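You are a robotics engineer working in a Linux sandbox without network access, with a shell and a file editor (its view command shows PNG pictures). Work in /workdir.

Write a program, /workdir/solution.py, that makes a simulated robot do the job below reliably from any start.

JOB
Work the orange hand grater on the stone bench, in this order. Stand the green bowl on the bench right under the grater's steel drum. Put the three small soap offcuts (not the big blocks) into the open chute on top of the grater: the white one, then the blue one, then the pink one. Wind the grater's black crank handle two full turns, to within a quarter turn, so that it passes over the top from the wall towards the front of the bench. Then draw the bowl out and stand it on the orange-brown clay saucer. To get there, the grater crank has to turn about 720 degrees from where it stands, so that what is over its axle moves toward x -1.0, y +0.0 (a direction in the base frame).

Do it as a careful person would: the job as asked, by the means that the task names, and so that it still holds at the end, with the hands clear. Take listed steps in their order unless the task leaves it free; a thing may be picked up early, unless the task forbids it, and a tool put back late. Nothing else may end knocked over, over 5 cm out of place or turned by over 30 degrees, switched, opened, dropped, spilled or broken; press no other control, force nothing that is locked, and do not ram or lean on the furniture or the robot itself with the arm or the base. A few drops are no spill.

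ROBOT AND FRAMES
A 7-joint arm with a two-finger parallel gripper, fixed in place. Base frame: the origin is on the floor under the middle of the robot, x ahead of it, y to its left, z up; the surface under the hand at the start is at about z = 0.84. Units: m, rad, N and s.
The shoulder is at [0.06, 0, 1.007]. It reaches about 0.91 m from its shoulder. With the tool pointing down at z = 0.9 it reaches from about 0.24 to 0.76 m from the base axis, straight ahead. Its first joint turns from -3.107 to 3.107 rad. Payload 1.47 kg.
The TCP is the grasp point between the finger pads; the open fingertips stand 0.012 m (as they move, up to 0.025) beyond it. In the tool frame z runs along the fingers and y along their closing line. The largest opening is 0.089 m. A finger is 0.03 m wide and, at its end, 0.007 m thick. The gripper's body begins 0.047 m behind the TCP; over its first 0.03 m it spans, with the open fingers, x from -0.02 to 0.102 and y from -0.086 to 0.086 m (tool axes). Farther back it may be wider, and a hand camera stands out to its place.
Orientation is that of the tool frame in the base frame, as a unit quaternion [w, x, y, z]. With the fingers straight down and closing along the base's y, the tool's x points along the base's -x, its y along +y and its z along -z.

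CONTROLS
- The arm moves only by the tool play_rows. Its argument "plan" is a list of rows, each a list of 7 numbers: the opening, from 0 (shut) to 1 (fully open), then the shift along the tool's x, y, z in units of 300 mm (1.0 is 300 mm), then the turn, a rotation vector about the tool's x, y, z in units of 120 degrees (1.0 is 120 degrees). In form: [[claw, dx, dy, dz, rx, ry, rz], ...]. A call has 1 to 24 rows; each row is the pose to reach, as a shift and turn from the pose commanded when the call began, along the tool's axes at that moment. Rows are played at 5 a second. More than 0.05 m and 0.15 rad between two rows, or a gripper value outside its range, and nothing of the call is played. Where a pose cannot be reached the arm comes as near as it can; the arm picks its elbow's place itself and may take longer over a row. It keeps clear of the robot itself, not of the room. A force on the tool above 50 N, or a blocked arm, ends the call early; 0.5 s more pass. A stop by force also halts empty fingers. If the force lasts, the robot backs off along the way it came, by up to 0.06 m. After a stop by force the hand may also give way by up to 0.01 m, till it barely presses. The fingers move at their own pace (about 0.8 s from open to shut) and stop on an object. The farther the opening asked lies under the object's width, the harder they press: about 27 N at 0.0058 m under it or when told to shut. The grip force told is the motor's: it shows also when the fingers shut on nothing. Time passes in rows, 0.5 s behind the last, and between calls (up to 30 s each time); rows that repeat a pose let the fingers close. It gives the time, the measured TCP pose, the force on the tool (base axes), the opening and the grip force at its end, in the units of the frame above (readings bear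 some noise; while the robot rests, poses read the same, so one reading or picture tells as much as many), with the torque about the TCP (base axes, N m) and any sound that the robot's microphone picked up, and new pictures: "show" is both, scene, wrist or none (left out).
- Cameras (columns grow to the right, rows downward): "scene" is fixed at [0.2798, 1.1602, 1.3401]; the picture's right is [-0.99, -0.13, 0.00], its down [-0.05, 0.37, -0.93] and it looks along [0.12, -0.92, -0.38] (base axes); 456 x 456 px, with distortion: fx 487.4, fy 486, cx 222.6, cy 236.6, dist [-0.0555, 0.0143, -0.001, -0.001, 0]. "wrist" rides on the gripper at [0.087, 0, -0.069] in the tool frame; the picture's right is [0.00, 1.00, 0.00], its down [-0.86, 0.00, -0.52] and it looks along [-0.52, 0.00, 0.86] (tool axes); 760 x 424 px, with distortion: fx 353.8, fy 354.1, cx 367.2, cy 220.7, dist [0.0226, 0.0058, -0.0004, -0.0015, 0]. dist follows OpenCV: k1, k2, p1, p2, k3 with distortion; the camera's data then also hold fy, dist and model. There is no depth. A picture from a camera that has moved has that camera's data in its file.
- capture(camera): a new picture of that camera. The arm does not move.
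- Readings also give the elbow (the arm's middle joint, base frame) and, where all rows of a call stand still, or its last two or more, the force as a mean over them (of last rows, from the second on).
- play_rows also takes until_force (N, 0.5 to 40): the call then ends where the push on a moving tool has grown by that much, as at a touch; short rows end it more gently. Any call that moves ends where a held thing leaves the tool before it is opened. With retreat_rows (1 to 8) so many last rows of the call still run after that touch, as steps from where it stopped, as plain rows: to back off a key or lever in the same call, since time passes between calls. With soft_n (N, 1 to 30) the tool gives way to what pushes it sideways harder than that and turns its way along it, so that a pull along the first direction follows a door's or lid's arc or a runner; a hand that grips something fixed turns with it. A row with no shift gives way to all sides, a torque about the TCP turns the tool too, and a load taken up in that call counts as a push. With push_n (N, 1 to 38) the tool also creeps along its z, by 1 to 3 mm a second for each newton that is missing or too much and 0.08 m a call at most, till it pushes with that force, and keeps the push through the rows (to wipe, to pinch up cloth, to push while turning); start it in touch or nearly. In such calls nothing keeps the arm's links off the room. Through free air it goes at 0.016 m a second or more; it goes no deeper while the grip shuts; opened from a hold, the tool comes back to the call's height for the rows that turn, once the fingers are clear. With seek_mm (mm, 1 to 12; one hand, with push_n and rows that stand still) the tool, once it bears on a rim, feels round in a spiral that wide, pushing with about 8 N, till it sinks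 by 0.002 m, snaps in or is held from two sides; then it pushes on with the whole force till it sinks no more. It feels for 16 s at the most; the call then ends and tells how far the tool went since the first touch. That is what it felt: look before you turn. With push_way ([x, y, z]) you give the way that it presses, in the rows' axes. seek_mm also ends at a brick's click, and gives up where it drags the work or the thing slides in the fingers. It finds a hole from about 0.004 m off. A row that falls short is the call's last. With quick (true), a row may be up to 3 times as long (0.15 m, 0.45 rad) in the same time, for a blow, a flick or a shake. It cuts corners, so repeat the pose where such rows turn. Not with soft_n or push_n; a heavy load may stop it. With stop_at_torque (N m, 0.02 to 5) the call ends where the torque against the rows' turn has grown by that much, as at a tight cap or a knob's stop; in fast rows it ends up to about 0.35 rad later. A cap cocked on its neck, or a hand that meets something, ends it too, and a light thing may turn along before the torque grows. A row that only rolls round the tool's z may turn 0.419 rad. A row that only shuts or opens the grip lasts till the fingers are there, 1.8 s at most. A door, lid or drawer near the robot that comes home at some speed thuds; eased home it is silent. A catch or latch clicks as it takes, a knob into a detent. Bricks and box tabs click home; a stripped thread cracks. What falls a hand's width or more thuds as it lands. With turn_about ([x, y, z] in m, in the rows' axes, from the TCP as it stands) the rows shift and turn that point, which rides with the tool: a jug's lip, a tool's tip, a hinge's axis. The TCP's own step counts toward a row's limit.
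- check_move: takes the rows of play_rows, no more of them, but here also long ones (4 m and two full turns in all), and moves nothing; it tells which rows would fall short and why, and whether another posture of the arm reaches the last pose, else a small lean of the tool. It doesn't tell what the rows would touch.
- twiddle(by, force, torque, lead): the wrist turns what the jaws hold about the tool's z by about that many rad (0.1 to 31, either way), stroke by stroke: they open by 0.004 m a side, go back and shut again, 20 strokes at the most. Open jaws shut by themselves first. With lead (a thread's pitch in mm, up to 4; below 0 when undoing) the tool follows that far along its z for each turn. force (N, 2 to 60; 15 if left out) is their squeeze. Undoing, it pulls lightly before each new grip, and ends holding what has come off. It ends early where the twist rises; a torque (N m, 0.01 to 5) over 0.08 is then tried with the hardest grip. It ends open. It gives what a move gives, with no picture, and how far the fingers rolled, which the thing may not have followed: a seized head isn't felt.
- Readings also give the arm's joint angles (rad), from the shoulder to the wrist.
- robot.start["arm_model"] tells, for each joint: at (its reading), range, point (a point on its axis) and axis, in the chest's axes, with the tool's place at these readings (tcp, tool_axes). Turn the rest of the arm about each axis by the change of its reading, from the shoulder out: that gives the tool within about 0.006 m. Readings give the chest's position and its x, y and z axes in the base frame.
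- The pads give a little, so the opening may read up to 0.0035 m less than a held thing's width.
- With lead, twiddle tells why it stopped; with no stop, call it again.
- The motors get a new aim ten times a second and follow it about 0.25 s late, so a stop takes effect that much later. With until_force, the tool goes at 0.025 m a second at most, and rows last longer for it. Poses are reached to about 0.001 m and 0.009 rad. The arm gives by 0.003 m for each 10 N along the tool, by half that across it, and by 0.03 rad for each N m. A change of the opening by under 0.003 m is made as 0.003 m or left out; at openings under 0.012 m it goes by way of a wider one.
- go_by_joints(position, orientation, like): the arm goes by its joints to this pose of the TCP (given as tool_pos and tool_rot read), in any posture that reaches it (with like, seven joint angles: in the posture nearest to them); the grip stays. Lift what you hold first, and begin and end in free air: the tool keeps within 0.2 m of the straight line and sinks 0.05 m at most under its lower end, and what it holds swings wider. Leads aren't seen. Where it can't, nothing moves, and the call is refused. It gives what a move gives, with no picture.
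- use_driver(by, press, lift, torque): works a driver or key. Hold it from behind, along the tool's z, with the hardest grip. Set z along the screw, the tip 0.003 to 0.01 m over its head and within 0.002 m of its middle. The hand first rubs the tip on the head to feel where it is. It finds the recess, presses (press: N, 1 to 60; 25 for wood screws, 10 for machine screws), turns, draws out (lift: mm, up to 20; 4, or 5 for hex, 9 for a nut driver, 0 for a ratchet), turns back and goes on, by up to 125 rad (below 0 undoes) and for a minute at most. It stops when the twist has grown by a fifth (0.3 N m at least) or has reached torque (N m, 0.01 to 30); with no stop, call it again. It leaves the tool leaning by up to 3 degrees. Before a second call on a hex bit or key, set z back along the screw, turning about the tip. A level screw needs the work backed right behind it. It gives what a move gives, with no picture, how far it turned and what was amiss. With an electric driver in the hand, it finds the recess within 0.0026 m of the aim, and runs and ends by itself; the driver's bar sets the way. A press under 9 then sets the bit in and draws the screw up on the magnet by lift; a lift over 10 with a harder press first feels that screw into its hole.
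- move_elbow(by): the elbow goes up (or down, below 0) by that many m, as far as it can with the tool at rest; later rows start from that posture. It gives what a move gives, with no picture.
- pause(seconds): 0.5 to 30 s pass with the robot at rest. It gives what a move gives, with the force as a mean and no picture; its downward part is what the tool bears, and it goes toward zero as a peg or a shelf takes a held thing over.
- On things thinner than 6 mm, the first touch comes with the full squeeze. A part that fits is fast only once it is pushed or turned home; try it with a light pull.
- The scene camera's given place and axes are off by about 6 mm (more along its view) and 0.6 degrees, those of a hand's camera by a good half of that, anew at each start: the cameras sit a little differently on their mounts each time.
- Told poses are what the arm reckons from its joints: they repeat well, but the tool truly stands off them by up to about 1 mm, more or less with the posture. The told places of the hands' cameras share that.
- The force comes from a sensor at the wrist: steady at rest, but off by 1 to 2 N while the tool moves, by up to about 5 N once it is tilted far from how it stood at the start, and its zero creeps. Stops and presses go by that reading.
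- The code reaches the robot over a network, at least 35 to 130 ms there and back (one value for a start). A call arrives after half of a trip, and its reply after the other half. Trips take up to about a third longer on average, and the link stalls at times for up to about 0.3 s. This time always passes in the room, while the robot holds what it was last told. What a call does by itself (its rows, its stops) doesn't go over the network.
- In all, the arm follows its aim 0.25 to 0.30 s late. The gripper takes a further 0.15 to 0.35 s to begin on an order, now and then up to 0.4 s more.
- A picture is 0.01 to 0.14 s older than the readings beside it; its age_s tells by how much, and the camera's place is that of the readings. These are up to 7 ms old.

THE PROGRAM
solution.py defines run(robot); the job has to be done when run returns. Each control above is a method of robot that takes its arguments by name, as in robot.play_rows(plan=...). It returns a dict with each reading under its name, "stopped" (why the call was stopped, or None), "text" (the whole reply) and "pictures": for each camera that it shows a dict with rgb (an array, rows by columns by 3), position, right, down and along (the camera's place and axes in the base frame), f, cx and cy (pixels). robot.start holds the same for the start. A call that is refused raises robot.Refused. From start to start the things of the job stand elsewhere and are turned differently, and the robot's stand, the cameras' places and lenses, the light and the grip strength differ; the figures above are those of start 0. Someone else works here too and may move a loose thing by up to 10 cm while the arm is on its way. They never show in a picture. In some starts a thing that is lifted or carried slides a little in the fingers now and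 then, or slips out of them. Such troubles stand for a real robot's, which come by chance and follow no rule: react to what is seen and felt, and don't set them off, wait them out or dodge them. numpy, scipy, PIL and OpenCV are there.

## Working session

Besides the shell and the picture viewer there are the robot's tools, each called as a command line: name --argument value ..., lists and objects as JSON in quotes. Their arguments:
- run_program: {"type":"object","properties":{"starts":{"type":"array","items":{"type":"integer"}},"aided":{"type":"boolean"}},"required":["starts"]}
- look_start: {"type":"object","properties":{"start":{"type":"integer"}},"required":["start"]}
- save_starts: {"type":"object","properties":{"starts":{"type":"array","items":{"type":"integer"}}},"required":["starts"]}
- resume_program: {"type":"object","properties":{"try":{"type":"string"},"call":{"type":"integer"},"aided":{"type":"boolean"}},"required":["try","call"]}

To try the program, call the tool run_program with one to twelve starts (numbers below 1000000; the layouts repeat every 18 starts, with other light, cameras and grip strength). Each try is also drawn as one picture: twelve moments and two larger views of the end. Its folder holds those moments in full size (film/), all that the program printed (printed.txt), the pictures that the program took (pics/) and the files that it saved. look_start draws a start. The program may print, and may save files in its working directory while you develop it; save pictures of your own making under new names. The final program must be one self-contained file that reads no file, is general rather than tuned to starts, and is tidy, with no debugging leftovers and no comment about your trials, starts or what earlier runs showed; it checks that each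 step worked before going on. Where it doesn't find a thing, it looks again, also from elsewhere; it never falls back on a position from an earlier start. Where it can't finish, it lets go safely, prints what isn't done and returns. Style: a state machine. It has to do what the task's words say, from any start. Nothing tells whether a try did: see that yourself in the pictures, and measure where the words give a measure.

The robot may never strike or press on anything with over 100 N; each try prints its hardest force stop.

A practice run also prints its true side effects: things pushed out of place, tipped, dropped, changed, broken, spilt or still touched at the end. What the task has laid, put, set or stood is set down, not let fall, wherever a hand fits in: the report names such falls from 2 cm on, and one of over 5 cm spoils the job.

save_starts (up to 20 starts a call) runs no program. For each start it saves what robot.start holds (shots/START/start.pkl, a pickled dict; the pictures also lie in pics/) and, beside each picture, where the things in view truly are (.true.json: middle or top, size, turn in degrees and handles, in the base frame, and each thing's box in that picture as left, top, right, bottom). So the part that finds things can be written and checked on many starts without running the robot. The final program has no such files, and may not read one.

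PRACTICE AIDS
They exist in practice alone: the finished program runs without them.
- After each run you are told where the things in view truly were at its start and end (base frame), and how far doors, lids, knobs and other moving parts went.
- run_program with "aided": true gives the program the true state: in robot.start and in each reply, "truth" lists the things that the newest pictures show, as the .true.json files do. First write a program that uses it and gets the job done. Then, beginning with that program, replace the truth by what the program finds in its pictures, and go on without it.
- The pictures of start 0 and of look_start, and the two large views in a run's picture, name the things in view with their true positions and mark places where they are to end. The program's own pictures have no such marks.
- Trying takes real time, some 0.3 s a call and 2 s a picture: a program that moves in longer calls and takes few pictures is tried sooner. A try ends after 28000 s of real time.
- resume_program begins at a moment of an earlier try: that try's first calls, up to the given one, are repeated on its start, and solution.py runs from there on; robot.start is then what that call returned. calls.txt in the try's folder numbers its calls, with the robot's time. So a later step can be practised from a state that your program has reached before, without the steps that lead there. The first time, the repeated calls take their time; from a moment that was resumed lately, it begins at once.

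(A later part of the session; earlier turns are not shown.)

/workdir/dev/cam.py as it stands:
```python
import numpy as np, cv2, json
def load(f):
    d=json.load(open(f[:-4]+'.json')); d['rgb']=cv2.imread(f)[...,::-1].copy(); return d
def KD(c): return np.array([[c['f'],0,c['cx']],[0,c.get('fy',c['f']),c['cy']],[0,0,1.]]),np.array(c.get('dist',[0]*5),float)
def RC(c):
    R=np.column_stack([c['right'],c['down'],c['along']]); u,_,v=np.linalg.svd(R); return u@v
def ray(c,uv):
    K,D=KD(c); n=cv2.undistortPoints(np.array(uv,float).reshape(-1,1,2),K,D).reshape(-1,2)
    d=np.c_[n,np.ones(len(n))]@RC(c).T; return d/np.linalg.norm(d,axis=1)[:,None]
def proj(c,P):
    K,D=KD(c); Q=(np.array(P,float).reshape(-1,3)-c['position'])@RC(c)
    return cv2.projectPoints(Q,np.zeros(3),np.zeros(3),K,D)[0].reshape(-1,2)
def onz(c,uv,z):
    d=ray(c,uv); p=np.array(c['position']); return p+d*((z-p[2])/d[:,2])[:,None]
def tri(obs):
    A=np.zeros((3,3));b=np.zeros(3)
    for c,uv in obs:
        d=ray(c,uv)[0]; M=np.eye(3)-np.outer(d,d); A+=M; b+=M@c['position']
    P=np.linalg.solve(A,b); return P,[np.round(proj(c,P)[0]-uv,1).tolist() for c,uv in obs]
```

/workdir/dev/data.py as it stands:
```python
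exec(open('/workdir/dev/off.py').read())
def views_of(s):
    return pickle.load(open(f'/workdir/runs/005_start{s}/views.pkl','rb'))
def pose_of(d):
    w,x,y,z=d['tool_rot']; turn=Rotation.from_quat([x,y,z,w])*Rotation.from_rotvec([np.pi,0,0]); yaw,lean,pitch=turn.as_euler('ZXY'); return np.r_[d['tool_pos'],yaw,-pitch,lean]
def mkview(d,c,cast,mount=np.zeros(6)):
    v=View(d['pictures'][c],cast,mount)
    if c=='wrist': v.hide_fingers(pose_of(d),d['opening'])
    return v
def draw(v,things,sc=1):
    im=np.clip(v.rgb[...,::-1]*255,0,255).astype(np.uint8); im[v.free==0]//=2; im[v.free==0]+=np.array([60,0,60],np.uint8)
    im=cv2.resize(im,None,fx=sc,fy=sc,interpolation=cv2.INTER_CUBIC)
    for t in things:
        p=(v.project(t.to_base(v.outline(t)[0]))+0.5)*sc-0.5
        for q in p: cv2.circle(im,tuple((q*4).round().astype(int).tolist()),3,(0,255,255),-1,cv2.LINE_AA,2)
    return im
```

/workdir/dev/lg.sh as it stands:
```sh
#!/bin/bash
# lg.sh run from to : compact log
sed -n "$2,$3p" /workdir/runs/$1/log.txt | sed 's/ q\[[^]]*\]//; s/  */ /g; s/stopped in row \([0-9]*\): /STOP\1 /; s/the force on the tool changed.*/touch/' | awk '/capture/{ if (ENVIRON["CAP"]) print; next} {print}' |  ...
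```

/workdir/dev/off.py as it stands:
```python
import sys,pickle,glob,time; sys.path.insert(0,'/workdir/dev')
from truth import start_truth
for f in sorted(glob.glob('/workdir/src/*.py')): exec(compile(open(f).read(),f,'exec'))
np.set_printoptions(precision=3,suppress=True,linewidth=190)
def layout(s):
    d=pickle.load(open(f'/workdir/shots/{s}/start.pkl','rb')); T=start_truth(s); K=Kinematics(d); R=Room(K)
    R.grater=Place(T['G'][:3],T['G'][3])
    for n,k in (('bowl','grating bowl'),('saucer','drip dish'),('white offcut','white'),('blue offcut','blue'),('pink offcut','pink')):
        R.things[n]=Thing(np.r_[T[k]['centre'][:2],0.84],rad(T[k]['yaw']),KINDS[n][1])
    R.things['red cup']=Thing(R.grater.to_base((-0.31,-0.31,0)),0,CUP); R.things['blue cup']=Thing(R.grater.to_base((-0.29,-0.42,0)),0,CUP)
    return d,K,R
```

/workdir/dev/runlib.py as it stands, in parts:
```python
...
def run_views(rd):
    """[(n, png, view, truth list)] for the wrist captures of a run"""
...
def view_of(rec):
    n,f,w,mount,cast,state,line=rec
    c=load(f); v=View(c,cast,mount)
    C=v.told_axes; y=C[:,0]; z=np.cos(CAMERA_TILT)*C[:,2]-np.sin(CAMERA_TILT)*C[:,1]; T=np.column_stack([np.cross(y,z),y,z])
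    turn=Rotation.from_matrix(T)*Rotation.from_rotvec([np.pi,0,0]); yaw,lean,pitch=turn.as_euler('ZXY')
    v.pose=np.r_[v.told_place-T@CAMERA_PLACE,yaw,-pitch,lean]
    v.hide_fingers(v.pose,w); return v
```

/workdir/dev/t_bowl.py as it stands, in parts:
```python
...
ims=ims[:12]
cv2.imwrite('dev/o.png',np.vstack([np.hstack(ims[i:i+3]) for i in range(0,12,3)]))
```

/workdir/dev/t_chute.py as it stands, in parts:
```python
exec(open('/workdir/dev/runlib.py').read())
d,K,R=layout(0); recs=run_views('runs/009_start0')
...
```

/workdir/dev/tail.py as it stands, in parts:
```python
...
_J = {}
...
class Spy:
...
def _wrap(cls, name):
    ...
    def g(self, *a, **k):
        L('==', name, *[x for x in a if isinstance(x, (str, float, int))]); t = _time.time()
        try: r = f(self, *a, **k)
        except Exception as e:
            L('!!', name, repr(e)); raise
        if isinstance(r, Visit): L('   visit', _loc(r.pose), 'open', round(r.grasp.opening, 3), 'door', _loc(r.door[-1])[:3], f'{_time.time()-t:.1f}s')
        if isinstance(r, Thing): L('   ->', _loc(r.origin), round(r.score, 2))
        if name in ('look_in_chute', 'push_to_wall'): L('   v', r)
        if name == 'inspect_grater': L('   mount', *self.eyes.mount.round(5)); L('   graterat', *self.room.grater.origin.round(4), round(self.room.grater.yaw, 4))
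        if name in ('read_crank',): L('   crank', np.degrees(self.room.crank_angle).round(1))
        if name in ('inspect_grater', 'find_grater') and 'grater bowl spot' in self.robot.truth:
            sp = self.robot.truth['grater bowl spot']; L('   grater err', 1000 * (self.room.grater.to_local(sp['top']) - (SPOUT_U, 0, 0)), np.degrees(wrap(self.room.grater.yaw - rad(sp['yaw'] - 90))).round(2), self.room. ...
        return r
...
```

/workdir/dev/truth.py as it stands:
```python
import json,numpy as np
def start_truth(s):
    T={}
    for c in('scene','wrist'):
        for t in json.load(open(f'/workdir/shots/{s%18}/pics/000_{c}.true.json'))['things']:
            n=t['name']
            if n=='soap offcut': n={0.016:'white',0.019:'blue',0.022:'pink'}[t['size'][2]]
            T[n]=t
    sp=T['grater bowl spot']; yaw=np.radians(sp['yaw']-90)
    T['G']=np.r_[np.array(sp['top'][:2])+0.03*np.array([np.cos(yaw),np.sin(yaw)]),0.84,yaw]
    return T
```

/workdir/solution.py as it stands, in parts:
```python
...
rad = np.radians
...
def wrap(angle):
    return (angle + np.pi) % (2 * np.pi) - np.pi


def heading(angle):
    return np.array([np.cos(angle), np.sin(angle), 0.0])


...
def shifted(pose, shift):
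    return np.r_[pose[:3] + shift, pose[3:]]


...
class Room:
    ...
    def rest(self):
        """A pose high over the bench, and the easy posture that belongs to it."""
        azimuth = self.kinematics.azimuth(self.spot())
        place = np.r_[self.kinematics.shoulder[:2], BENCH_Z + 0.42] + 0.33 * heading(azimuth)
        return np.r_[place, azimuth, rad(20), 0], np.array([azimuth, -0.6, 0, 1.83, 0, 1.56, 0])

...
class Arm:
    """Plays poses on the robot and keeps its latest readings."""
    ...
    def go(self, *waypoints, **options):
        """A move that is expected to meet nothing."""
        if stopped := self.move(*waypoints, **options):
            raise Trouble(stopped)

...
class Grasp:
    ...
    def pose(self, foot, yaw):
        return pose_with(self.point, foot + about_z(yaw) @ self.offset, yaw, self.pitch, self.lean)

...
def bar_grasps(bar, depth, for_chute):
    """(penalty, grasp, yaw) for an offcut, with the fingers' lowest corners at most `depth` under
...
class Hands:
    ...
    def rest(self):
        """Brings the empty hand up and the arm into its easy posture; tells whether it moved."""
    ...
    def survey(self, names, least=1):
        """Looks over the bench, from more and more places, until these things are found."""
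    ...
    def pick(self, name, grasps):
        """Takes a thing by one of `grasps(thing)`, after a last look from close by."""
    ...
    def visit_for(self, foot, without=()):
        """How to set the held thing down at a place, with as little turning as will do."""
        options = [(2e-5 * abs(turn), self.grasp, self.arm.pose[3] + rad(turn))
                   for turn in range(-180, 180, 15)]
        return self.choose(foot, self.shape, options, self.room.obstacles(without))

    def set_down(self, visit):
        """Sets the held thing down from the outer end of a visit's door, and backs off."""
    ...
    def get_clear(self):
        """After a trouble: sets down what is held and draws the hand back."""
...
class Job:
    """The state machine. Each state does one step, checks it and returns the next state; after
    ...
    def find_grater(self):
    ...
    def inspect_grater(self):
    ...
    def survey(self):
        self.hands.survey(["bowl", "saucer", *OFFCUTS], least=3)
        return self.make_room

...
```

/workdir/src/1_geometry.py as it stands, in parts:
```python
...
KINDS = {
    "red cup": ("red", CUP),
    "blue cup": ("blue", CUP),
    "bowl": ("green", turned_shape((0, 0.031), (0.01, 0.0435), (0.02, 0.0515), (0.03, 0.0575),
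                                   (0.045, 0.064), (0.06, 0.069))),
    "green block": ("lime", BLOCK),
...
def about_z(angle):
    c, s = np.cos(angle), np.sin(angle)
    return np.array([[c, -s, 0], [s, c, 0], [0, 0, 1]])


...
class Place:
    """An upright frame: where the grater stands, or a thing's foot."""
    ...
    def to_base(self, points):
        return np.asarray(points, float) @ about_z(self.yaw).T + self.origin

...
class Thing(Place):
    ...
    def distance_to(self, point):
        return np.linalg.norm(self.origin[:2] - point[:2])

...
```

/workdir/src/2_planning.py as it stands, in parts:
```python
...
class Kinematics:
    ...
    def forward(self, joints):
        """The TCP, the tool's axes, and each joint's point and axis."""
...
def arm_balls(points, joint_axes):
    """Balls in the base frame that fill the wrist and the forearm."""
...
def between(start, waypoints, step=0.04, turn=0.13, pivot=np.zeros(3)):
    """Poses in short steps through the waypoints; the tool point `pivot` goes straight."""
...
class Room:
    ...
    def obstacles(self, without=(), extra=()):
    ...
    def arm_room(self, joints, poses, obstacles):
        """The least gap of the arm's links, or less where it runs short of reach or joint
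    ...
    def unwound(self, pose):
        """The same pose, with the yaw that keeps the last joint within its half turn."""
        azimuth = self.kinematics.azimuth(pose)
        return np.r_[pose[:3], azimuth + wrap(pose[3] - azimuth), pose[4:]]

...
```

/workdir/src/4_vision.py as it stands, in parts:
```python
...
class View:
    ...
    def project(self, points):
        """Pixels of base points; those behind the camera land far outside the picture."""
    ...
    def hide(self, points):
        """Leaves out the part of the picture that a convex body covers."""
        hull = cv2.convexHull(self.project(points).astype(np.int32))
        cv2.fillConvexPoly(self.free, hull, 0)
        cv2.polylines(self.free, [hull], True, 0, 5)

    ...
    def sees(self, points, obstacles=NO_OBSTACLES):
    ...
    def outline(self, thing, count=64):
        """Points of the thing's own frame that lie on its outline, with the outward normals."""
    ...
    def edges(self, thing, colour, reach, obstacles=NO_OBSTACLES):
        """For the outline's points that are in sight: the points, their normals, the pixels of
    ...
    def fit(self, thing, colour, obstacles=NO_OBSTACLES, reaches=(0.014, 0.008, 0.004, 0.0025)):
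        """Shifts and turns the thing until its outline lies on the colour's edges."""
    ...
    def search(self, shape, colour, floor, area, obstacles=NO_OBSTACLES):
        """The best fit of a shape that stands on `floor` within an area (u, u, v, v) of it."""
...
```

```bash
cd /workdir; ls runs/011_start21/pics | grep png | tr '\n' ' '; grep -n "capture" runs/011_start21/log.txt | cut -c1-20 | tr '\n' ' '
```

```text
000_scene.png 000_wrist.png 001_scene.png 002_wrist.png 006_wrist.png 009_wrist.png 011_wrist.png 015_wrist.png 017_wrist.png 021_wrist.png 024_wrist.png 027_wrist.png 033_wrist.png 040_wrist.png 042_wrist.png 045_wrist.png 047_wrist.png 049_wrist.png 061_wrist.png 067_wrist.png 070_wrist.png 072_wrist.png 074_wrist.png 077_wrist.png 088_wrist.png 094_wrist.png 096_wrist.png 098_wrist.png 101_wrist.png 103_wrist.png 112_wrist.png 118_wrist.png 121_wrist.png 123_wrist.png 125_wrist.png 127_wrist.png 137_wrist.png 142_wrist.png 145_wrist.png 147_wrist.png 149_wrist.png 151_wrist.png 166_wrist.png 171_wrist.png 173_wrist.png 176_wrist.png 178_wrist.png 180_wrist.png 188_wrist.png 193_wrist.png 195_wrist.png 198_wrist.png 200_wrist.png 202_wrist.png 210_wrist.png 215_wrist.png 217_wrist.png 219_wrist.png 221_wrist.png 224_wrist.png 231_wrist.png 237_wrist.png 243_wrist.png 249_wrist.png 257_wrist.png 261_wrist.png 267_wrist.png 269_wrist.png 271_wrist.png 273_wrist.png 275_wrist.png 283_wrist.png 288_wrist.png 290_wrist.png 292_wrist.png 294_wrist.png 296_wrist.png 2:#1 capture scene b 3:#2 capture wrist b 6:#5 capture wrist b 10:#7 capture wrist  12:#9 capture wrist  15:#12 capture wrist 17:#14 capture wrist 31:#17 capture wrist 38:#19 capture wrist 44:#21 capture wrist 54:#26 capture wrist 61:#31 capture wrist 63:#33 capture wrist 65:#35 capture wrist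 67:#37 capture wrist 69:#39 capture wrist 85:#48 capture wrist 92:#53 capture wrist 94:#55 capture wrist 96:#57 capture wrist 98:#59 capture wrist 100:#61 capture wris 116:#70 capture wris 123:#75 capture wris 125:#77 capture wris 127:#79 capture wris 129:#81 capture wris 131:#83 capture wris 146:#91 capture wris 152:#96 capture wris 154:#98 capture wris 156:#100 capture wri 158:#102 capture wri 160:#104 capture wri 175:#112 capture wri 182:#117 capture wri 184:#119 capture wri 186:#121 capture wri 188:#123 capture wri 190:#125 capture wri 210:#137 capture wri 216:#142 capture wri 218:#144 capture wri 220:#146 capture wri 222:#148 capture wri 224:#150 capture wri 238:#157 capture wri 245:#162 capture wri 247:#164 capture wri 249:#166 capture wri 251:#168 capture wri 253:#170 capture wri 267:#177 capture wri 273:#182 capture wri 275:#184 capture wri 277:#186 capture wri 279:#188 capture wri 281:#190 capture wri 295:#197 capture wri 302:#202 capture wri 313:#208 capture wri 319:#213 capture wri 329:#220 capture wri 341:#224 capture wri 348:#229 capture wri 350:#231 capture wri 352:#233 capture wri 354:#235 capture wri 356:#237 capture wri 370:#244 capture wri 376:#249 capture wri 378:#251 capture wri 380:#253 capture wri 382:#255 capture wri 384:#257 capture wri 
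```

```bash
cd /workdir; cat > dev/ex5.py <<'E'
Arm.raise_elbow = lambda self: None
def run(robot):
    job = _J['job'] = Job(Spy(robot)); job.find_grater(); job.inspect_grater(); job.survey()
    h, arm = job.hands, job.arm; h.rest(); res = {22: [], 0: []}; name = 'blue offcut'
    foot = job.room.things[name].origin
    for k in range(36):
        pitch = (22, 0)[k % 2]
        def grasps(bar):
            for p, g, y in bar_grasps(bar, 0.013, False):
                if abs(g.pitch - rad(pitch)) < 0.01 and g.twist == 0: yield p + 0.01 * abs(wrap(y - arm.pose[3])), g, y
        try:
            h.pick(name, grasps); p0 = arm.pose; f = arm.reading['grasp_force']
            for d in (0.06, 0):
                arm.go(shifted(p0, (0, 0, d * 0.2) + d * heading(job.room.grater.yaw + np.pi / 2)), step=0.01)
            h.set_down(h.visit_for(foot)); res[pitch].append('.')
        except Trouble as e:
            res[pitch].append('X' if 'left the tool' in str(e) or 'slipped' in str(e) else '?'); h.get_clear(); job.eyes.tumbled.clear()
    for p in res: print(p, ''.join(res[p]), f)
E
cat src/*.py dev/tail.py dev/ex5.py > solution.py
```

```text
(no output)
```

run_program --starts '[3,21]' --aided true

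```text
start 3: the program ran to its end; ended at 848 s after 495 calls; force stops 0; side effects: none; picture: runs/012_start3/film.png
truly, at the start (base frame, m): grating bowl middle [0.441, 0.101, 0.87], turned 134.0 degrees; grater bowl spot top [0.506, -0.266, 0.84], turned 45.0 degrees; soap offcut middle [0.6, 0.07, 0.848], turned 150.0 degrees; grater chute top [0.527, -0.287, 1.089], turned 45.0 degrees; soap offcut middle [0.288, -0.226, 0.849], turned -64.0 degrees; soap offcut middle [0.378, -0.002, 0.851], turned 142.0 degrees; grater crank middle [0.525, -0.296, 1.04], turned to -0.0 degrees (shut 0.0, open 360.0); drip dish middle [0.669, 0.201, 0.847], turned -151.0 degrees
truly, at the end (base frame, m): grating bowl middle [0.441, 0.101, 0.87], turned 134.0 degrees; grater bowl spot top [0.506, -0.266, 0.84], turned 45.0 degrees; soap offcut middle [0.6, 0.07, 0.848], turned 150.0 degrees; soap offcut middle [0.288, -0.227, 0.849], turned -63.0 degrees; soap offcut middle [0.378, -0.002, 0.851], turned 142.0 degrees; grater crank middle [0.525, -0.296, 1.04], turned to -0.0 degrees (shut 0.0, open 360.0); drip dish middle [0.669, 0.201, 0.847], turned -151.0 degrees; powder pot middle [0.089, -0.287, 0.88], turned 45.0 degrees; doser gate lever middle [0.314, -0.476, 1.092], turned to -0.0 degrees (shut 0.0, open 60.0); powder cup middle [0.025, -0.379, 0.88], turned 45.0 degrees
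truly, parts that move: grater crank turns from 0 (shut) to 360 (open) degrees: -0 at the start, -0 to -0 on the way, -0 at the end; doser gate lever turns from 0 (shut) to 60 (open) degrees: -0 at the start, -0 to -0 on the way, -0 at the end; doser lever turns from 0 (shut) to 46 (open) degrees: -0 at the start, -0 to -0 on the way, -0 at the end; soap press lever turns from 0 (shut) to 82 (open) degrees: -0 at the start, -0 to -0 on the way, -0 at the end; melter valve turns from 0 (shut) to 90 (open) degrees: 0 at the start, 0 to 0 on the way, 0 at the end
22 .X...X...X...X.... 27.5
0 .................. 27.5

start 21: the program ran to its end; ended at 808 s after 491 calls; force stops 0; side effects: none; picture: runs/012_start21/film.png
truly, at the start (base frame, m): grating bowl middle [0.441, 0.101, 0.87], turned 134.0 degrees; grater bowl spot top [0.506, -0.266, 0.84], turned 45.0 degrees; soap offcut middle [0.6, 0.07, 0.848], turned 150.0 degrees; grater chute top [0.527, -0.287, 1.089], turned 45.0 degrees; soap offcut middle [0.288, -0.226, 0.849], turned -64.0 degrees; soap offcut middle [0.378, -0.002, 0.851], turned 142.0 degrees; grater crank middle [0.525, -0.296, 1.04], turned to -0.0 degrees (shut 0.0, open 360.0); drip dish middle [0.669, 0.201, 0.847], turned -151.0 degrees; doser gate lever middle [0.314, -0.476, 1.092], turned to -0.0 degrees (shut 0.0, open 60.0); doser lever middle [0.29, -0.618, 1.203], turned to -0.0 degrees (shut 0.0, open 46.0)
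truly, at the end (base frame, m): grating bowl middle [0.441, 0.101, 0.87], turned 134.0 degrees; grater bowl spot top [0.506, -0.266, 0.84], turned 45.0 degrees; soap offcut middle [0.6, 0.07, 0.848], turned 150.0 degrees; soap offcut middle [0.288, -0.228, 0.849], turned -70.0 degrees; soap offcut middle [0.378, -0.002, 0.851], turned 142.0 degrees; grater crank middle [0.525, -0.296, 1.04], turned to -0.0 degrees (shut 0.0, open 360.0); drip dish middle [0.669, 0.201, 0.847], turned -151.0 degrees; powder pot middle [0.089, -0.287, 0.88], turned 45.0 degrees; doser gate lever middle [0.314, -0.476, 1.092], turned to -0.0 degrees (shut 0.0, open 60.0); powder cup middle [0.025, -0.379, 0.88], turned 45.0 degrees
truly, parts that move: grater crank turns from 0 (shut) to 360 (open) degrees: -0 at the start, -0 to -0 on the way, -0 at the end; doser gate lever turns from 0 (shut) to 60 (open) degrees: -0 at the start, -0 to -0 on the way, -0 at the end; doser lever turns from 0 (shut) to 46 (open) degrees: -0 at the start, -0 to -0 on the way, -0 at the end; soap press lever turns from 0 (shut) to 82 (open) degrees: -0 at the start, -0 to -0 on the way, -0 at the end; melter valve turns from 0 (shut) to 90 (open) degrees: 0 at the start, 0 to 0 on the way, 0 at the end
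22 ..X.......X....... 27.4
0 .................. 27.4
```

```bash
cd /workdir; grep -n "== settle" runs/010_start2/log.txt; n=$(grep -n "== settle" runs/010_start2/log.txt | sed -n 2p | cut -d: -f1); CAP=1 dev/lg.sh 010_start2 $((n-8)) $((n+36)); n=$(grep -n "== serve" runs/010_start1/log.txt | head -1 | cut -d: -f1); CAP=1 W=130 dev/lg.sh 010_start1 $((n+8)) $((n+50))
```

```text
101:== settle
136:== settle
== drop_in_chute -0.015
== travel
#65 t134 n18 [-0.003 -0.13 0.326 0. 22. 0. ] w0.0339 F[-0.1 -0.4 -0.9] 
#66 t135 n6 [-0.003 -0.015 0.326 0. 22. -0. ] w0.0339 F[ 0.5 -0.8 -0.6] 
#67 t136 n2 [-0.003 -0.015 0.318 -0. 22. 0. ] w0.0339 F[ 0.3 -0.1 -0.8] 3.0 
#68 t142 n22 [-0.003 -0.015 0.279 0. 22. 0. ] w0.0339 F[-0.1 -0.4 0.2] 3.0 STOP22 touch
#69 t143 n2 [-0.003 -0.015 0.279 0. 22. -0. ] w0.0400 F[ 0. -0.7 -0.2] 
#70 t145 n6 [-0.003 -0.015 0.331 0. 22. -0. ] w0.0400 F[ 0.2 -0.1 -0.1] 
== settle
== look_in_chute blue offcut
#71 t146 n2 [-0.039 -0. 0.335 0. 31. 0. ] w0.0400 F[ 0.2 -0.5 -0.5] 
#72 t148 n2 [-0.039 -0.001 0.335 0. 31. 0. ] w0.0888 F[ 0.1 -0.1 -0.6] 
#73 capture wrist bowl[-0.03 -0.001 0.031]t0 white[0.008 0.035 0.256]t9 blue[ 0.003 -0.016 0.258]t9 pink[-0.164 -0.265 0.012]t0 saucer[-0.298 0.188 0.008]t0 crank -0.0
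 v -0.012499999999999959
== push_to_wall -1 -0.012499999999999959
#74 t149 n2 [ 0.002 -0.031 0.304 -0. 22. 0. ] w0.0888 F[-0.1 -0.5 -0.3] 
#75 t152 n16 [ 0.001 -0.032 0.282 -0. 22. -0. ] w0.0888 F[-0.1 -0.7 0.3] 3.0 STOP14 touch
#76 t154 n3 [ 0.001 -0.031 0.321 -0. 22. -0. ] w0.0888 F[ 0.4 -0.3 -0.4] 
 v False
== look_in_chute blue offcut
#77 t155 n2 [-0.039 0.001 0.335 0. 31. -0. ] w0.0888 F[ 0.2 -0.3 0. ] 
#78 capture wrist bowl[-0.03 -0.001 0.031]t0 white[0.01 0.035 0.255]t9 blue[ 0.003 -0.016 0.258]t9 pink[-0.164 -0.265 0.012]t0 saucer[-0.298 0.188 0.008]t0 crank -0.0
 v -0.012325396825396783
== push_to_wall -1 -0.012325396825396783
#79 t156 n2 [ 0.002 -0.032 0.305 -0. 22. 0. ] w0.0888 F[ 0.4 -0.5 0.1] 
#80 t159 n16 [ 0.002 -0.031 0.282 -0. 22. 0. ] w0.0888 F[ 0.4 -0.9 0.1] 3.0 STOP14 touch
#81 t160 n3 [ 0.001 -0.03 0.322 -0. 22. 0. ] w0.0888 F[ 0.2 -0.3 -0.4] 
 v False
== look_in_chute blue offcut
#82 t162 n2 [-0.039 0. 0.334 0. 31. -0. ] w0.0888 F[ 0.1 -0.3 -0.3] 
#83 capture wrist bowl[-0.03 -0.001 0.031]t0 white[0.01 0.035 0.255]t9 blue[ 0.003 -0.016 0.258]t9 pink[-0.164 -0.265 0.012]t0 saucer[-0.298 0.188 0.008]t0 crank -0.0
 v -0.012682926829268252
== push_to_wall -1 -0.012682926829268252
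#84 t163 n2 [ 0.002 -0.032 0.303 0. 22. -0. ] w0.0888 F[-0.2 -0.6 -0.4] 
#85 t166 n16 [ 0.001 -0.031 0.281 -0. 22. 0. ] w0.0888 F[ 0. -0.8 0.5] 3.0 STOP15 touch
#86 t168 n3 [ 0.001 -0.031 0.321 -0. 22. 0. ] w0.0888 F[ 0.4 0. -0.7] 
 v False
== feed
== pick pink offcut
== choose
 visit [-0.165 -0.267 0.037 78. 22. 0. ] open 0.058 door [-0.165 -0.267 0.062] 0.1s
#87 t169 n2 [ 0.001 -0.03 0.322 -0. 22. 0. ] w0.0577 F[ 0.3 0. -0.7] 
== travel
#88 t174 n18 [-0.171 -0.301 0.12 79. 22. 0. ] w0.0577 F[ 0.4 -0.4 -0.4] 
#89 capture wrist bowl[-0.03 -0.001 0.031]t0 white[0.01 0.035 0.255]t9 blue[ 0.003 -0.016 0.258]t9 pink[-0.164 -0.265 0.012]t0 saucer[-0.298 0.188 0.008]t0 crank -0.1
#231 t448 n2 [ -0.132 -0. 0.149 90. 0. -19. ] w0.0268 F[0.1 0.2 0. ] 
#232 capture wrist bowl[-0.028 0. 0.03 ]t0 white[-0.01 0.035 0.254]t10 blue[-0.01 -0.034 0.256]t10 pink[-0.01 0.001 0.257]t10 sauc
 see bowl [-0.032 0.002 0. ] yaw 0 s0.99 h0.06 err 4.4
#233 t449 n2 [ -0.118 0.001 0.106 90. -0. -19. ] w0.0268 F[ 0.2 0.4 -0.1] 
#234 t452 n12 [ -0.104 0.002 0.064 90. -0. -19. ] w0.0268 F[0.5 0.4 0.1] 6.0 
#235 t454 n2 [ -0.104 0.002 0.064 90. -0. -19. ] w0.0056 F[0.4 0.1 0.1] 
#236 t456 n8 [ -0.164 0.001 0.088 90. 0. -19. ] w0.0056 F[ 0.2 0.3 -0.3] 
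== choose
 visit [ -0.342 0.198 0.071 90. 0. -19. ] open 0.027 door [-0.342 0.198 0.096] 0.1s
== travel
#237 t459 n13 [ -0.344 0.198 0.1 90. 0. -19. ] w0.0056 F[ 0.2 0.3 -0.4] 
== find_saucer_with_bowl_in_hand
#238 capture wrist bowl[-0.273 0.198 0.07 ]t4 white[-0.01 0.035 0.254]t10 blue[-0.01 -0.034 0.256]t10 pink[-0.01 0.001 0.257]t10 s
== find_saucer
 -> [-0.273 0.201 0. ] 0.73
 -> [-0.273 0.201 0. ] 0.73
== travel
#239 t460 n1 [ -0.343 0.201 0.096 89. -0. -19. ] w0.0056 F[ 0.4 0.3 -0.6] 
== set_down
#240 t461 n3 [ -0.345 0.201 0.086 90. 0. -19. ] w0.0056 F[ 0.6 0.7 -0.4] 6.0 
#241 t464 n14 [ -0.345 0.201 0.067 90. -0. -19. ] w0.0056 F[0. 0.5 0. ] 3.0 STOP12 touch
#242 t466 n2 [ -0.345 0.201 0.067 90. -0. -19. ] w0.0268 F[ 0.2 0.5 -0.1] 
#243 t467 n3 [ -0.354 0.201 0.095 90. 0. -19. ] w0.0268 F[ 0.3 0.1 -0.3] 
#244 t468 n2 [ -0.374 0.202 0.156 89. 0. -19. ] w0.0268 F[ 0.3 -0.1 -0.2] 
== check_saucer
#245 capture wrist bowl[-0.274 0.2 0.034]t0 white[-0.01 0.035 0.254]t10 blue[-0.01 -0.034 0.256]t10 pink[-0.01 0.001 0.257]t10 sau
 see bowl [-0.279 0.201 0.007] yaw 89 s0.99 h0.06 err 5.6
#246 capture wrist bowl[-0.274 0.2 0.034]t0 white[-0.01 0.035 0.254]t10 blue[-0.01 -0.034 0.256]t10 pink[-0.01 0.001 0.257]t10 sau
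== find_saucer
== serve
== pick_bowl
== pick bowl
== choose
 visit [ -0.35 0.201 0.071 90. 0. -19. ] open 0.027 door [-0.35 0.201 0.111] 0.1s
== travel
#247 t469 n1 [ -0.38 0.201 0.156 90. 0. -19. ] w0.0268 F[ 0.5 0.4 -0.1] 
#248 capture wrist bowl[-0.274 0.2 0.034]t0 white[-0.01 0.035 0.254]t10 blue[-0.01 -0.034 0.256]t10 pink[-0.01 0.001 0.257]t10 sau
 see bowl [-0.279 0.202 0.007] yaw 1 s0.98 h0.06 err 6.1
#249 t471 n2 [ -0.365 0.202 0.114 90. 0. -19. ] w0.0268 F[ 0.1 0.2 -0.3] 
#250 t474 n12 [ -0.35 0.202 0.071 90. -0. -19. ] w0.0268 F[0.4 0.3 0. ] 6.0 
#251 t476 n2 [ -0.35 0.202 0.07 91. -0. -19. ] w0.0056 F[ 0.4 0.5 -0.2] 
#252 t477 n5 [ -0.351 0.202 0.111 90. -0. -19. ] w0.0056 F[ 0.1 0.6 -0.5] 
== choose
```

```bash
cd /workdir; cat > dev/t_sau.py <<'E'
exec(open('/workdir/dev/runlib.py').read())
ims=[]
for s in (0,1):
    d,K,R=layout(s); recs=run_views(f'runs/010_start{s}')
    sel=[r for r in recs if r[5] in('serve','check_saucer')][1:4]
    for r in sel:
        v=view_of(r); b=re.search(r'bowl\[([^]]*)\]',r[6]).group(1).split(); foot=R.grater.to_base(np.array(b,float)-(0,0,0.03))
        ob=R.obstacles(['bowl','saucer']); bowl=v.fit(Thing(foot,0,KINDS['bowl'][1]),'green',ob); v.hide(bowl.to_base(bowl.shape.points))
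        t=v.fit(R.things['saucer'],'clay',ob); print(s,r[0],t.score,t.distance_to(R.things['saucer'].origin),len(v.edges(t,'clay',0.002,ob)[0]))
        ims.append(cv2.resize(draw(v,[t]),None,fx=0.7,fy=0.7,interpolation=cv2.INTER_AREA))
cv2.imwrite('dev/o.png',np.vstack([np.hstack(ims[i:i+3]) for i in range(0,6,3)]))
E
python dev/t_sau.py
```

```text
0 203 0.6942881848460641 0.0011245556369653222 33
0 210 0.0 0.0011928386390736788 25
0 211 0.0 0.0011948794688299985 25
1 238 0.7371785599857726 0.0026490721124843523 33
1 245 0.0 0.0033034548413815065 25
1 246 0.0 0.00343068467755362 25
```

View /workdir/dev/o.png

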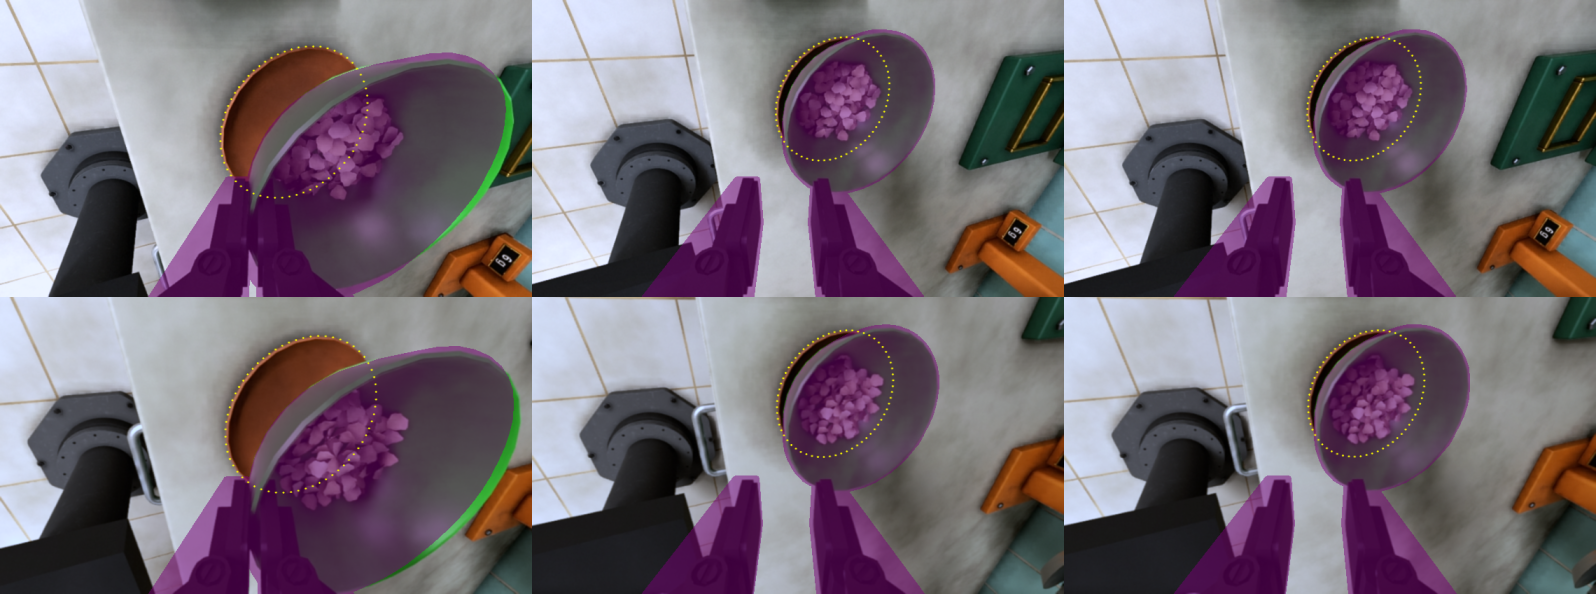

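```bash
cd /workdir; cat > dev/t_prof.py <<'E'
exec(open('/workdir/dev/runlib.py').read())
obs=[]
for rd in ['runs/010_start%d'%s for s in range(4)]+['runs/011_start21']:
    s=int(rd.split('start')[1])%18; d,K,R=layout(s)
    ga=[l.split()[1:] for l in open(rd+'/log.txt') if 'graterat' in l][0]; g=Place(np.array(ga[:3],float),float(ga[3]))
    for r in run_views(rd):
        m=re.search(r'bowl\[([^]]*)\]t(\d+)',r[6])
        if not m or m.group(2)!='0' or not r[3].any(): continue
        foot=g.to_base(np.array(m.group(1).split(),float)-(0,0,0.03))
        if foot[2]>0.846: continue
        v=view_of(r); t=Thing(foot,0,KINDS['bowl'][1])
        if v.sees(t.to_base(v.outline(t)[0]),R.obstacles(list(R.things))).mean()<0.8 or np.linalg.norm(v.told_place-foot)>0.45: continue
        pts,nr,found,steps=v.edges(t,'green',0.006,R.obstacles(list(R.things)))
        sc=np.linalg.norm(t.to_base(pts)-v.told_place,axis=1)/v.focal[0]
        e=v.fit(t,'green').origin-foot
        ok=steps>0.5; P=v.project(t.to_base(pts)); off=((found-P)*nr).sum(1)*sc
        rad_=pts*[1,1,0]; rad_/=np.linalg.norm(rad_,axis=1)[:,None]
        dr=((v.project(t.to_base(pts+1e-3*rad_))-P)*nr).sum(1)*sc/1e-3; dz=((v.project(t.to_base(pts+[0,0,1e-3]))-P)*nr).sum(1)*sc/1e-3
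        obs.append(np.c_[pts[:,2],off,dr,dz][ok]); print(rd[-6:],r[0],(e@about_z(g.yaw)*1000).round(1),round(np.linalg.norm(v.told_place-foot),2),end=' | ')
O=np.vstack(obs); print()
for lo,hi in ((0,0.015),(0.015,0.025),(0.025,0.035),(0.035,0.05),(0.05,0.0599),(0.0599,1)):
    o=O[(O[:,0]>=lo)&(O[:,0]<hi)]
    if len(o)>5: print(lo,len(o),'dr only',(1000*np.linalg.lstsq(o[:,2:3],o[:,1],rcond=None)[0]).round(2),'dr,dz',(1000*np.linalg.lstsq(o[:,2:],o[:,1],rcond=None)[0]).round(2))
E
python dev/t_prof.py
cat > dev/t_reach.py <<'E'
exec(open('/workdir/dev/off.py').read())
d,K,R=layout(3)
for q in ([-0.31,-1.17,-0.84,3.02,-1.86,0.2,1.11],[0.02,-1.38,-0.22,2.9,0.67,0.46,-0.92],[0.14,-0.07,0.98,2.88,1.22,-1.17,-0.27],[0.14,-0.43,0.42,2.93,0.32,-0.43,-0.09],[-0.21,-1.72,-0.96,3.16,-1.57,0.68,0.66],[0.9,-0.46,0.11,2.73,-0.36,0.72,-0.3]):
    tcp,tool,pts,ax=K.forward(np.array(q)); b=arm_balls(pts,ax)
    print(q,'wrist-axis',np.linalg.norm((b[:4,:2]-K.shoulder[:2]),axis=1).round(3),'z',(b[:4,2]-K.shoulder[2]).round(3))
for s in range(18):
    d,K,R=layout(s); p0,q0=R.rest(); g=R.grater; out=[]
    for pitch in (0,5,10,15,20,25,30):
        ps=[R.unwound(np.r_[g.to_base((-0.005,v,0.32)),g.yaw,rad(pitch),0]) for v in (-0.13,0.06)]
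        r,q=R.arm_room(q0,between(p0,ps),R.obstacles()); r2,q2=R.arm_room(q0,between(p0,[R.unwound(np.r_[g.to_base((-0.005,v,0.32)),g.yaw,rad(pitch),0]) for v in (0.13,0)]),R.obstacles())
        out.append(f'{min(r,0.05):.3f}/{q[3]:.2f}/{min(r2,0.05):.3f}')
    print(s,*out)
E
python dev/t_reach.py
```

```text
start0 24 [-1.1  0.6  0. ] 0.26 | start0 35 [-0.3  0.2  0. ] 0.26 | start0 197 [-0.2  0.1  0. ] 0.26 | start0 210 [0.2 0.7 0. ] 0.26 | start0 211 [0.2 0.6 0. ] 0.26 | start0 213 [0.1 0.6 0. ] 0.26 | start0 226 [0.3 0.3 0. ] 0.26 | start0 227 [0.3 0.4 0. ] 0.26 | start0 229 [0.2 0.4 0. ] 0.26 | start0 242 [-0.6  0.8  0. ] 0.26 | start0 243 [-0.7  0.9  0. ] 0.26 | start1 39 [-2.3  0.8  0. ] 0.26 | start1 50 [-3.3  1.3  0. ] 0.26 | start1 133 [-2.8 -0.5  0. ] 0.45 | start1 134 [-2.9 -0.3  0. ] 0.45 | start1 232 [-4.2  1.5  0. ] 0.26 | start1 245 [-2.2  0.8  0. ] 0.26 | start1 246 [-2.3  0.9  0. ] 0.26 | start1 248 [-2.4  1.2  0. ] 0.27 | start1 261 [-2.2  1.   0. ] 0.27 | start1 262 [-2.3  1.1  0. ] 0.26 | start1 264 [-2.3  1.2  0. ] 0.27 | start1 277 [-2.4  0.7  0. ] 0.26 | start1 278 [-2.6  0.8  0. ] 0.26 | start1 280 [-2.4  0.7  0. ] 0.27 | start1 293 [-1.5  1.5  0. ] 0.26 | start1 294 [-1.5  1.2  0. ] 0.26 | start1 296 [-1.6  1.3  0. ] 0.27 | start1 309 [-1.9  1.1  0. ] 0.26 | start1 310 [-2.1  1.   0. ] 0.26 | start1 312 [-2.2  1.2  0. ] 0.27 | start1 325 [-1.6  1.1  0. ] 0.26 | start1 326 [-2.1  1.1  0. ] 0.26 | start1 328 [-2.2  1.2  0. ] 0.27 | start1 341 [-1.9  1.3  0. ] 0.26 | start1 342 [-2.3  1.1  0. ] 0.26 | start1 344 [-2.1  0.8  0. ] 0.27 | start1 357 [-1.6  0.5  0. ] 0.26 | start1 358 [-2.   0.5  0. ] 0.26 | start1 360 [-2.   0.7  0. ] 0.27 | start1 373 [-2.4  0.5  0. ] 0.26 | start1 374 [-2.3  0.4  0. ] 0.26 | start1 376 [-2.5  0.2  0. ] 0.27 | start1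 389 [-1.4  1.   0. ] 0.26 | start1 390 [-1.6  1.   0. ] 0.26 | start2 25 [-1.2  0.7  0. ] 0.26 | start2 36 [-2.1  1.5  0. ] 0.26 | start3 26 [-0.1 -0.5  0. ] 0.26 | start3 37 [-0.7  0.7  0. ] 0.26 | start3 48 [-2.4 -0.2  0. ] 0.26 | 
0.025 383 dr only [3.78] dr,dz [-0.52 -9.1 ]
0.035 348 dr only [2.7] dr,dz [ -1.94 -11.98]
0.05 87 dr only [1.61] dr,dz [ -338.67 -1019.08]
0.0599 2120 dr only [0.1] dr,dz [ 0.53 -1.  ]
[-0.31, -1.17, -0.84, 3.02, -1.86, 0.2, 1.11] wrist-axis [0.172 0.15  0.128 0.122] z [0.123 0.09  0.057 0.112]
[0.02, -1.38, -0.22, 2.9, 0.67, 0.46, -0.92] wrist-axis [0.093 0.075 0.063 0.043] z [0.166 0.197 0.228 0.194]
[0.14, -0.07, 0.98, 2.88, 1.22, -1.17, -0.27] wrist-axis [0.181 0.217 0.253 0.196] z [-0.02  -0.009  0.001  0.058]
[0.14, -0.43, 0.42, 2.93, 0.32, -0.43, -0.09] wrist-axis [0.187 0.195 0.21  0.156] z [0.052 0.053 0.054 0.11 ]
[-0.21, -1.72, -0.96, 3.16, -1.57, 0.68, 0.66] wrist-axis [0.139 0.109 0.081 0.107] z [0.1   0.078 0.055 0.068]
[0.9, -0.46, 0.11, 2.73, -0.36, 0.72, -0.3] wrist-axis [0.24  0.229 0.224 0.176] z [0.137 0.124 0.112 0.169]
0 -1.000/0.64/-1.000 -1.000/0.65/-1.000 0.036/0.96/-1.000 0.050/1.16/0.025 0.050/1.31/0.050 0.050/1.45/0.050 0.050/1.57/0.050
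1 -1.000/0.74/-1.000 -1.000/0.51/-1.000 -1.000/0.70/-1.000 0.040/0.98/-1.000 0.050/1.17/0.018 0.050/1.32/0.050 0.050/1.45/0.050
2 -1.000/0.64/-1.000 -1.000/0.65/-1.000 0.036/0.96/-1.000 0.050/1.16/0.026 0.050/1.31/0.050 0.050/1.45/0.050 0.050/1.57/0.050
3 0.029/0.91/-1.000 0.050/1.11/0.026 0.050/1.28/0.050 0.050/1.42/0.050 0.050/1.55/0.050 0.050/1.66/0.050 0.050/1.77/0.050
4 -1.000/0.40/-1.000 -1.000/0.27/-1.000 -1.000/0.69/-1.000 -1.000/0.52/-1.000 -1.000/0.73/-1.000 0.043/1.00/-1.000 0.050/1.18/0.024
5 -1.000/0.45/-1.000 -1.000/0.25/-1.000 -1.000/0.74/-1.000 -1.000/0.72/-1.000 0.044/1.01/-1.000 0.050/1.20/0.041 0.050/1.35/0.050
6 -1.000/0.69/-1.000 -1.000/0.73/-1.000 -1.000/0.58/-1.000 -1.000/0.67/-1.000 0.036/0.96/-1.000 0.050/1.14/-1.000 0.050/1.29/0.037
7 -1.000/0.69/-1.000 -1.000/0.62/-1.000 0.035/0.95/-1.000 0.050/1.16/0.033 0.050/1.32/0.050 0.050/1.46/0.050 0.050/1.58/0.050
8 -1.000/0.17/-1.000 -1.000/0.53/-1.000 -1.000/0.71/-1.000 -1.000/0.74/-1.000 0.044/1.01/-1.000 0.050/1.20/0.034 0.050/1.35/0.050
9 -1.000/0.66/-1.000 -1.000/0.51/-1.000 0.005/0.75/-1.000 0.045/1.02/-1.000 0.050/1.20/0.033 0.050/1.35/0.050 0.050/1.48/0.050
10 -1.000/0.49/-1.000 -1.000/0.71/-1.000 -1.000/0.68/-1.000 0.012/0.79/-1.000 0.048/1.04/-1.000 0.050/1.21/0.026 0.050/1.35/0.050
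11 -1.000/0.17/-1.000 -1.000/0.55/-1.000 -1.000/0.72/-1.000 -1.000/0.74/-1.000 0.045/1.01/-1.000 0.050/1.20/0.034 0.050/1.35/0.050
12 -1.000/0.70/-1.000 -1.000/0.43/-1.000 -1.000/0.66/-1.000 -1.000/0.66/-1.000 0.011/0.79/-1.000 0.048/1.03/-1.000 0.050/1.21/0.027
13 -1.000/0.71/-1.000 -1.000/0.41/-1.000 -1.000/0.66/-1.000 -1.000/0.67/-1.000 0.011/0.79/-1.000 0.048/1.04/-1.000 0.050/1.21/0.028
14 -1.000/0.17/-1.000 -1.000/0.56/-1.000 -1.000/0.72/-1.000 -1.000/0.74/-1.000 0.045/1.01/-1.000 0.050/1.20/0.034 0.050/1.35/0.050
15 -1.000/0.40/-1.000 -1.000/0.26/-1.000 -1.000/0.60/-1.000 -1.000/0.54/-1.000 -1.000/0.71/-1.000 0.009/0.77/-1.000 0.045/1.01/-1.000
16 -1.000/0.74/-1.000 -1.000/0.52/-1.000 -1.000/0.71/-1.000 0.040/0.98/-1.000 0.050/1.17/0.019 0.050/1.32/0.050 0.050/1.45/0.050
17 0.029/0.91/-1.000 0.050/1.11/0.025 0.050/1.28/0.050 0.050/1.42/0.050 0.050/1.54/0.050 0.050/1.66/0.050 0.050/1.77/0.050
```

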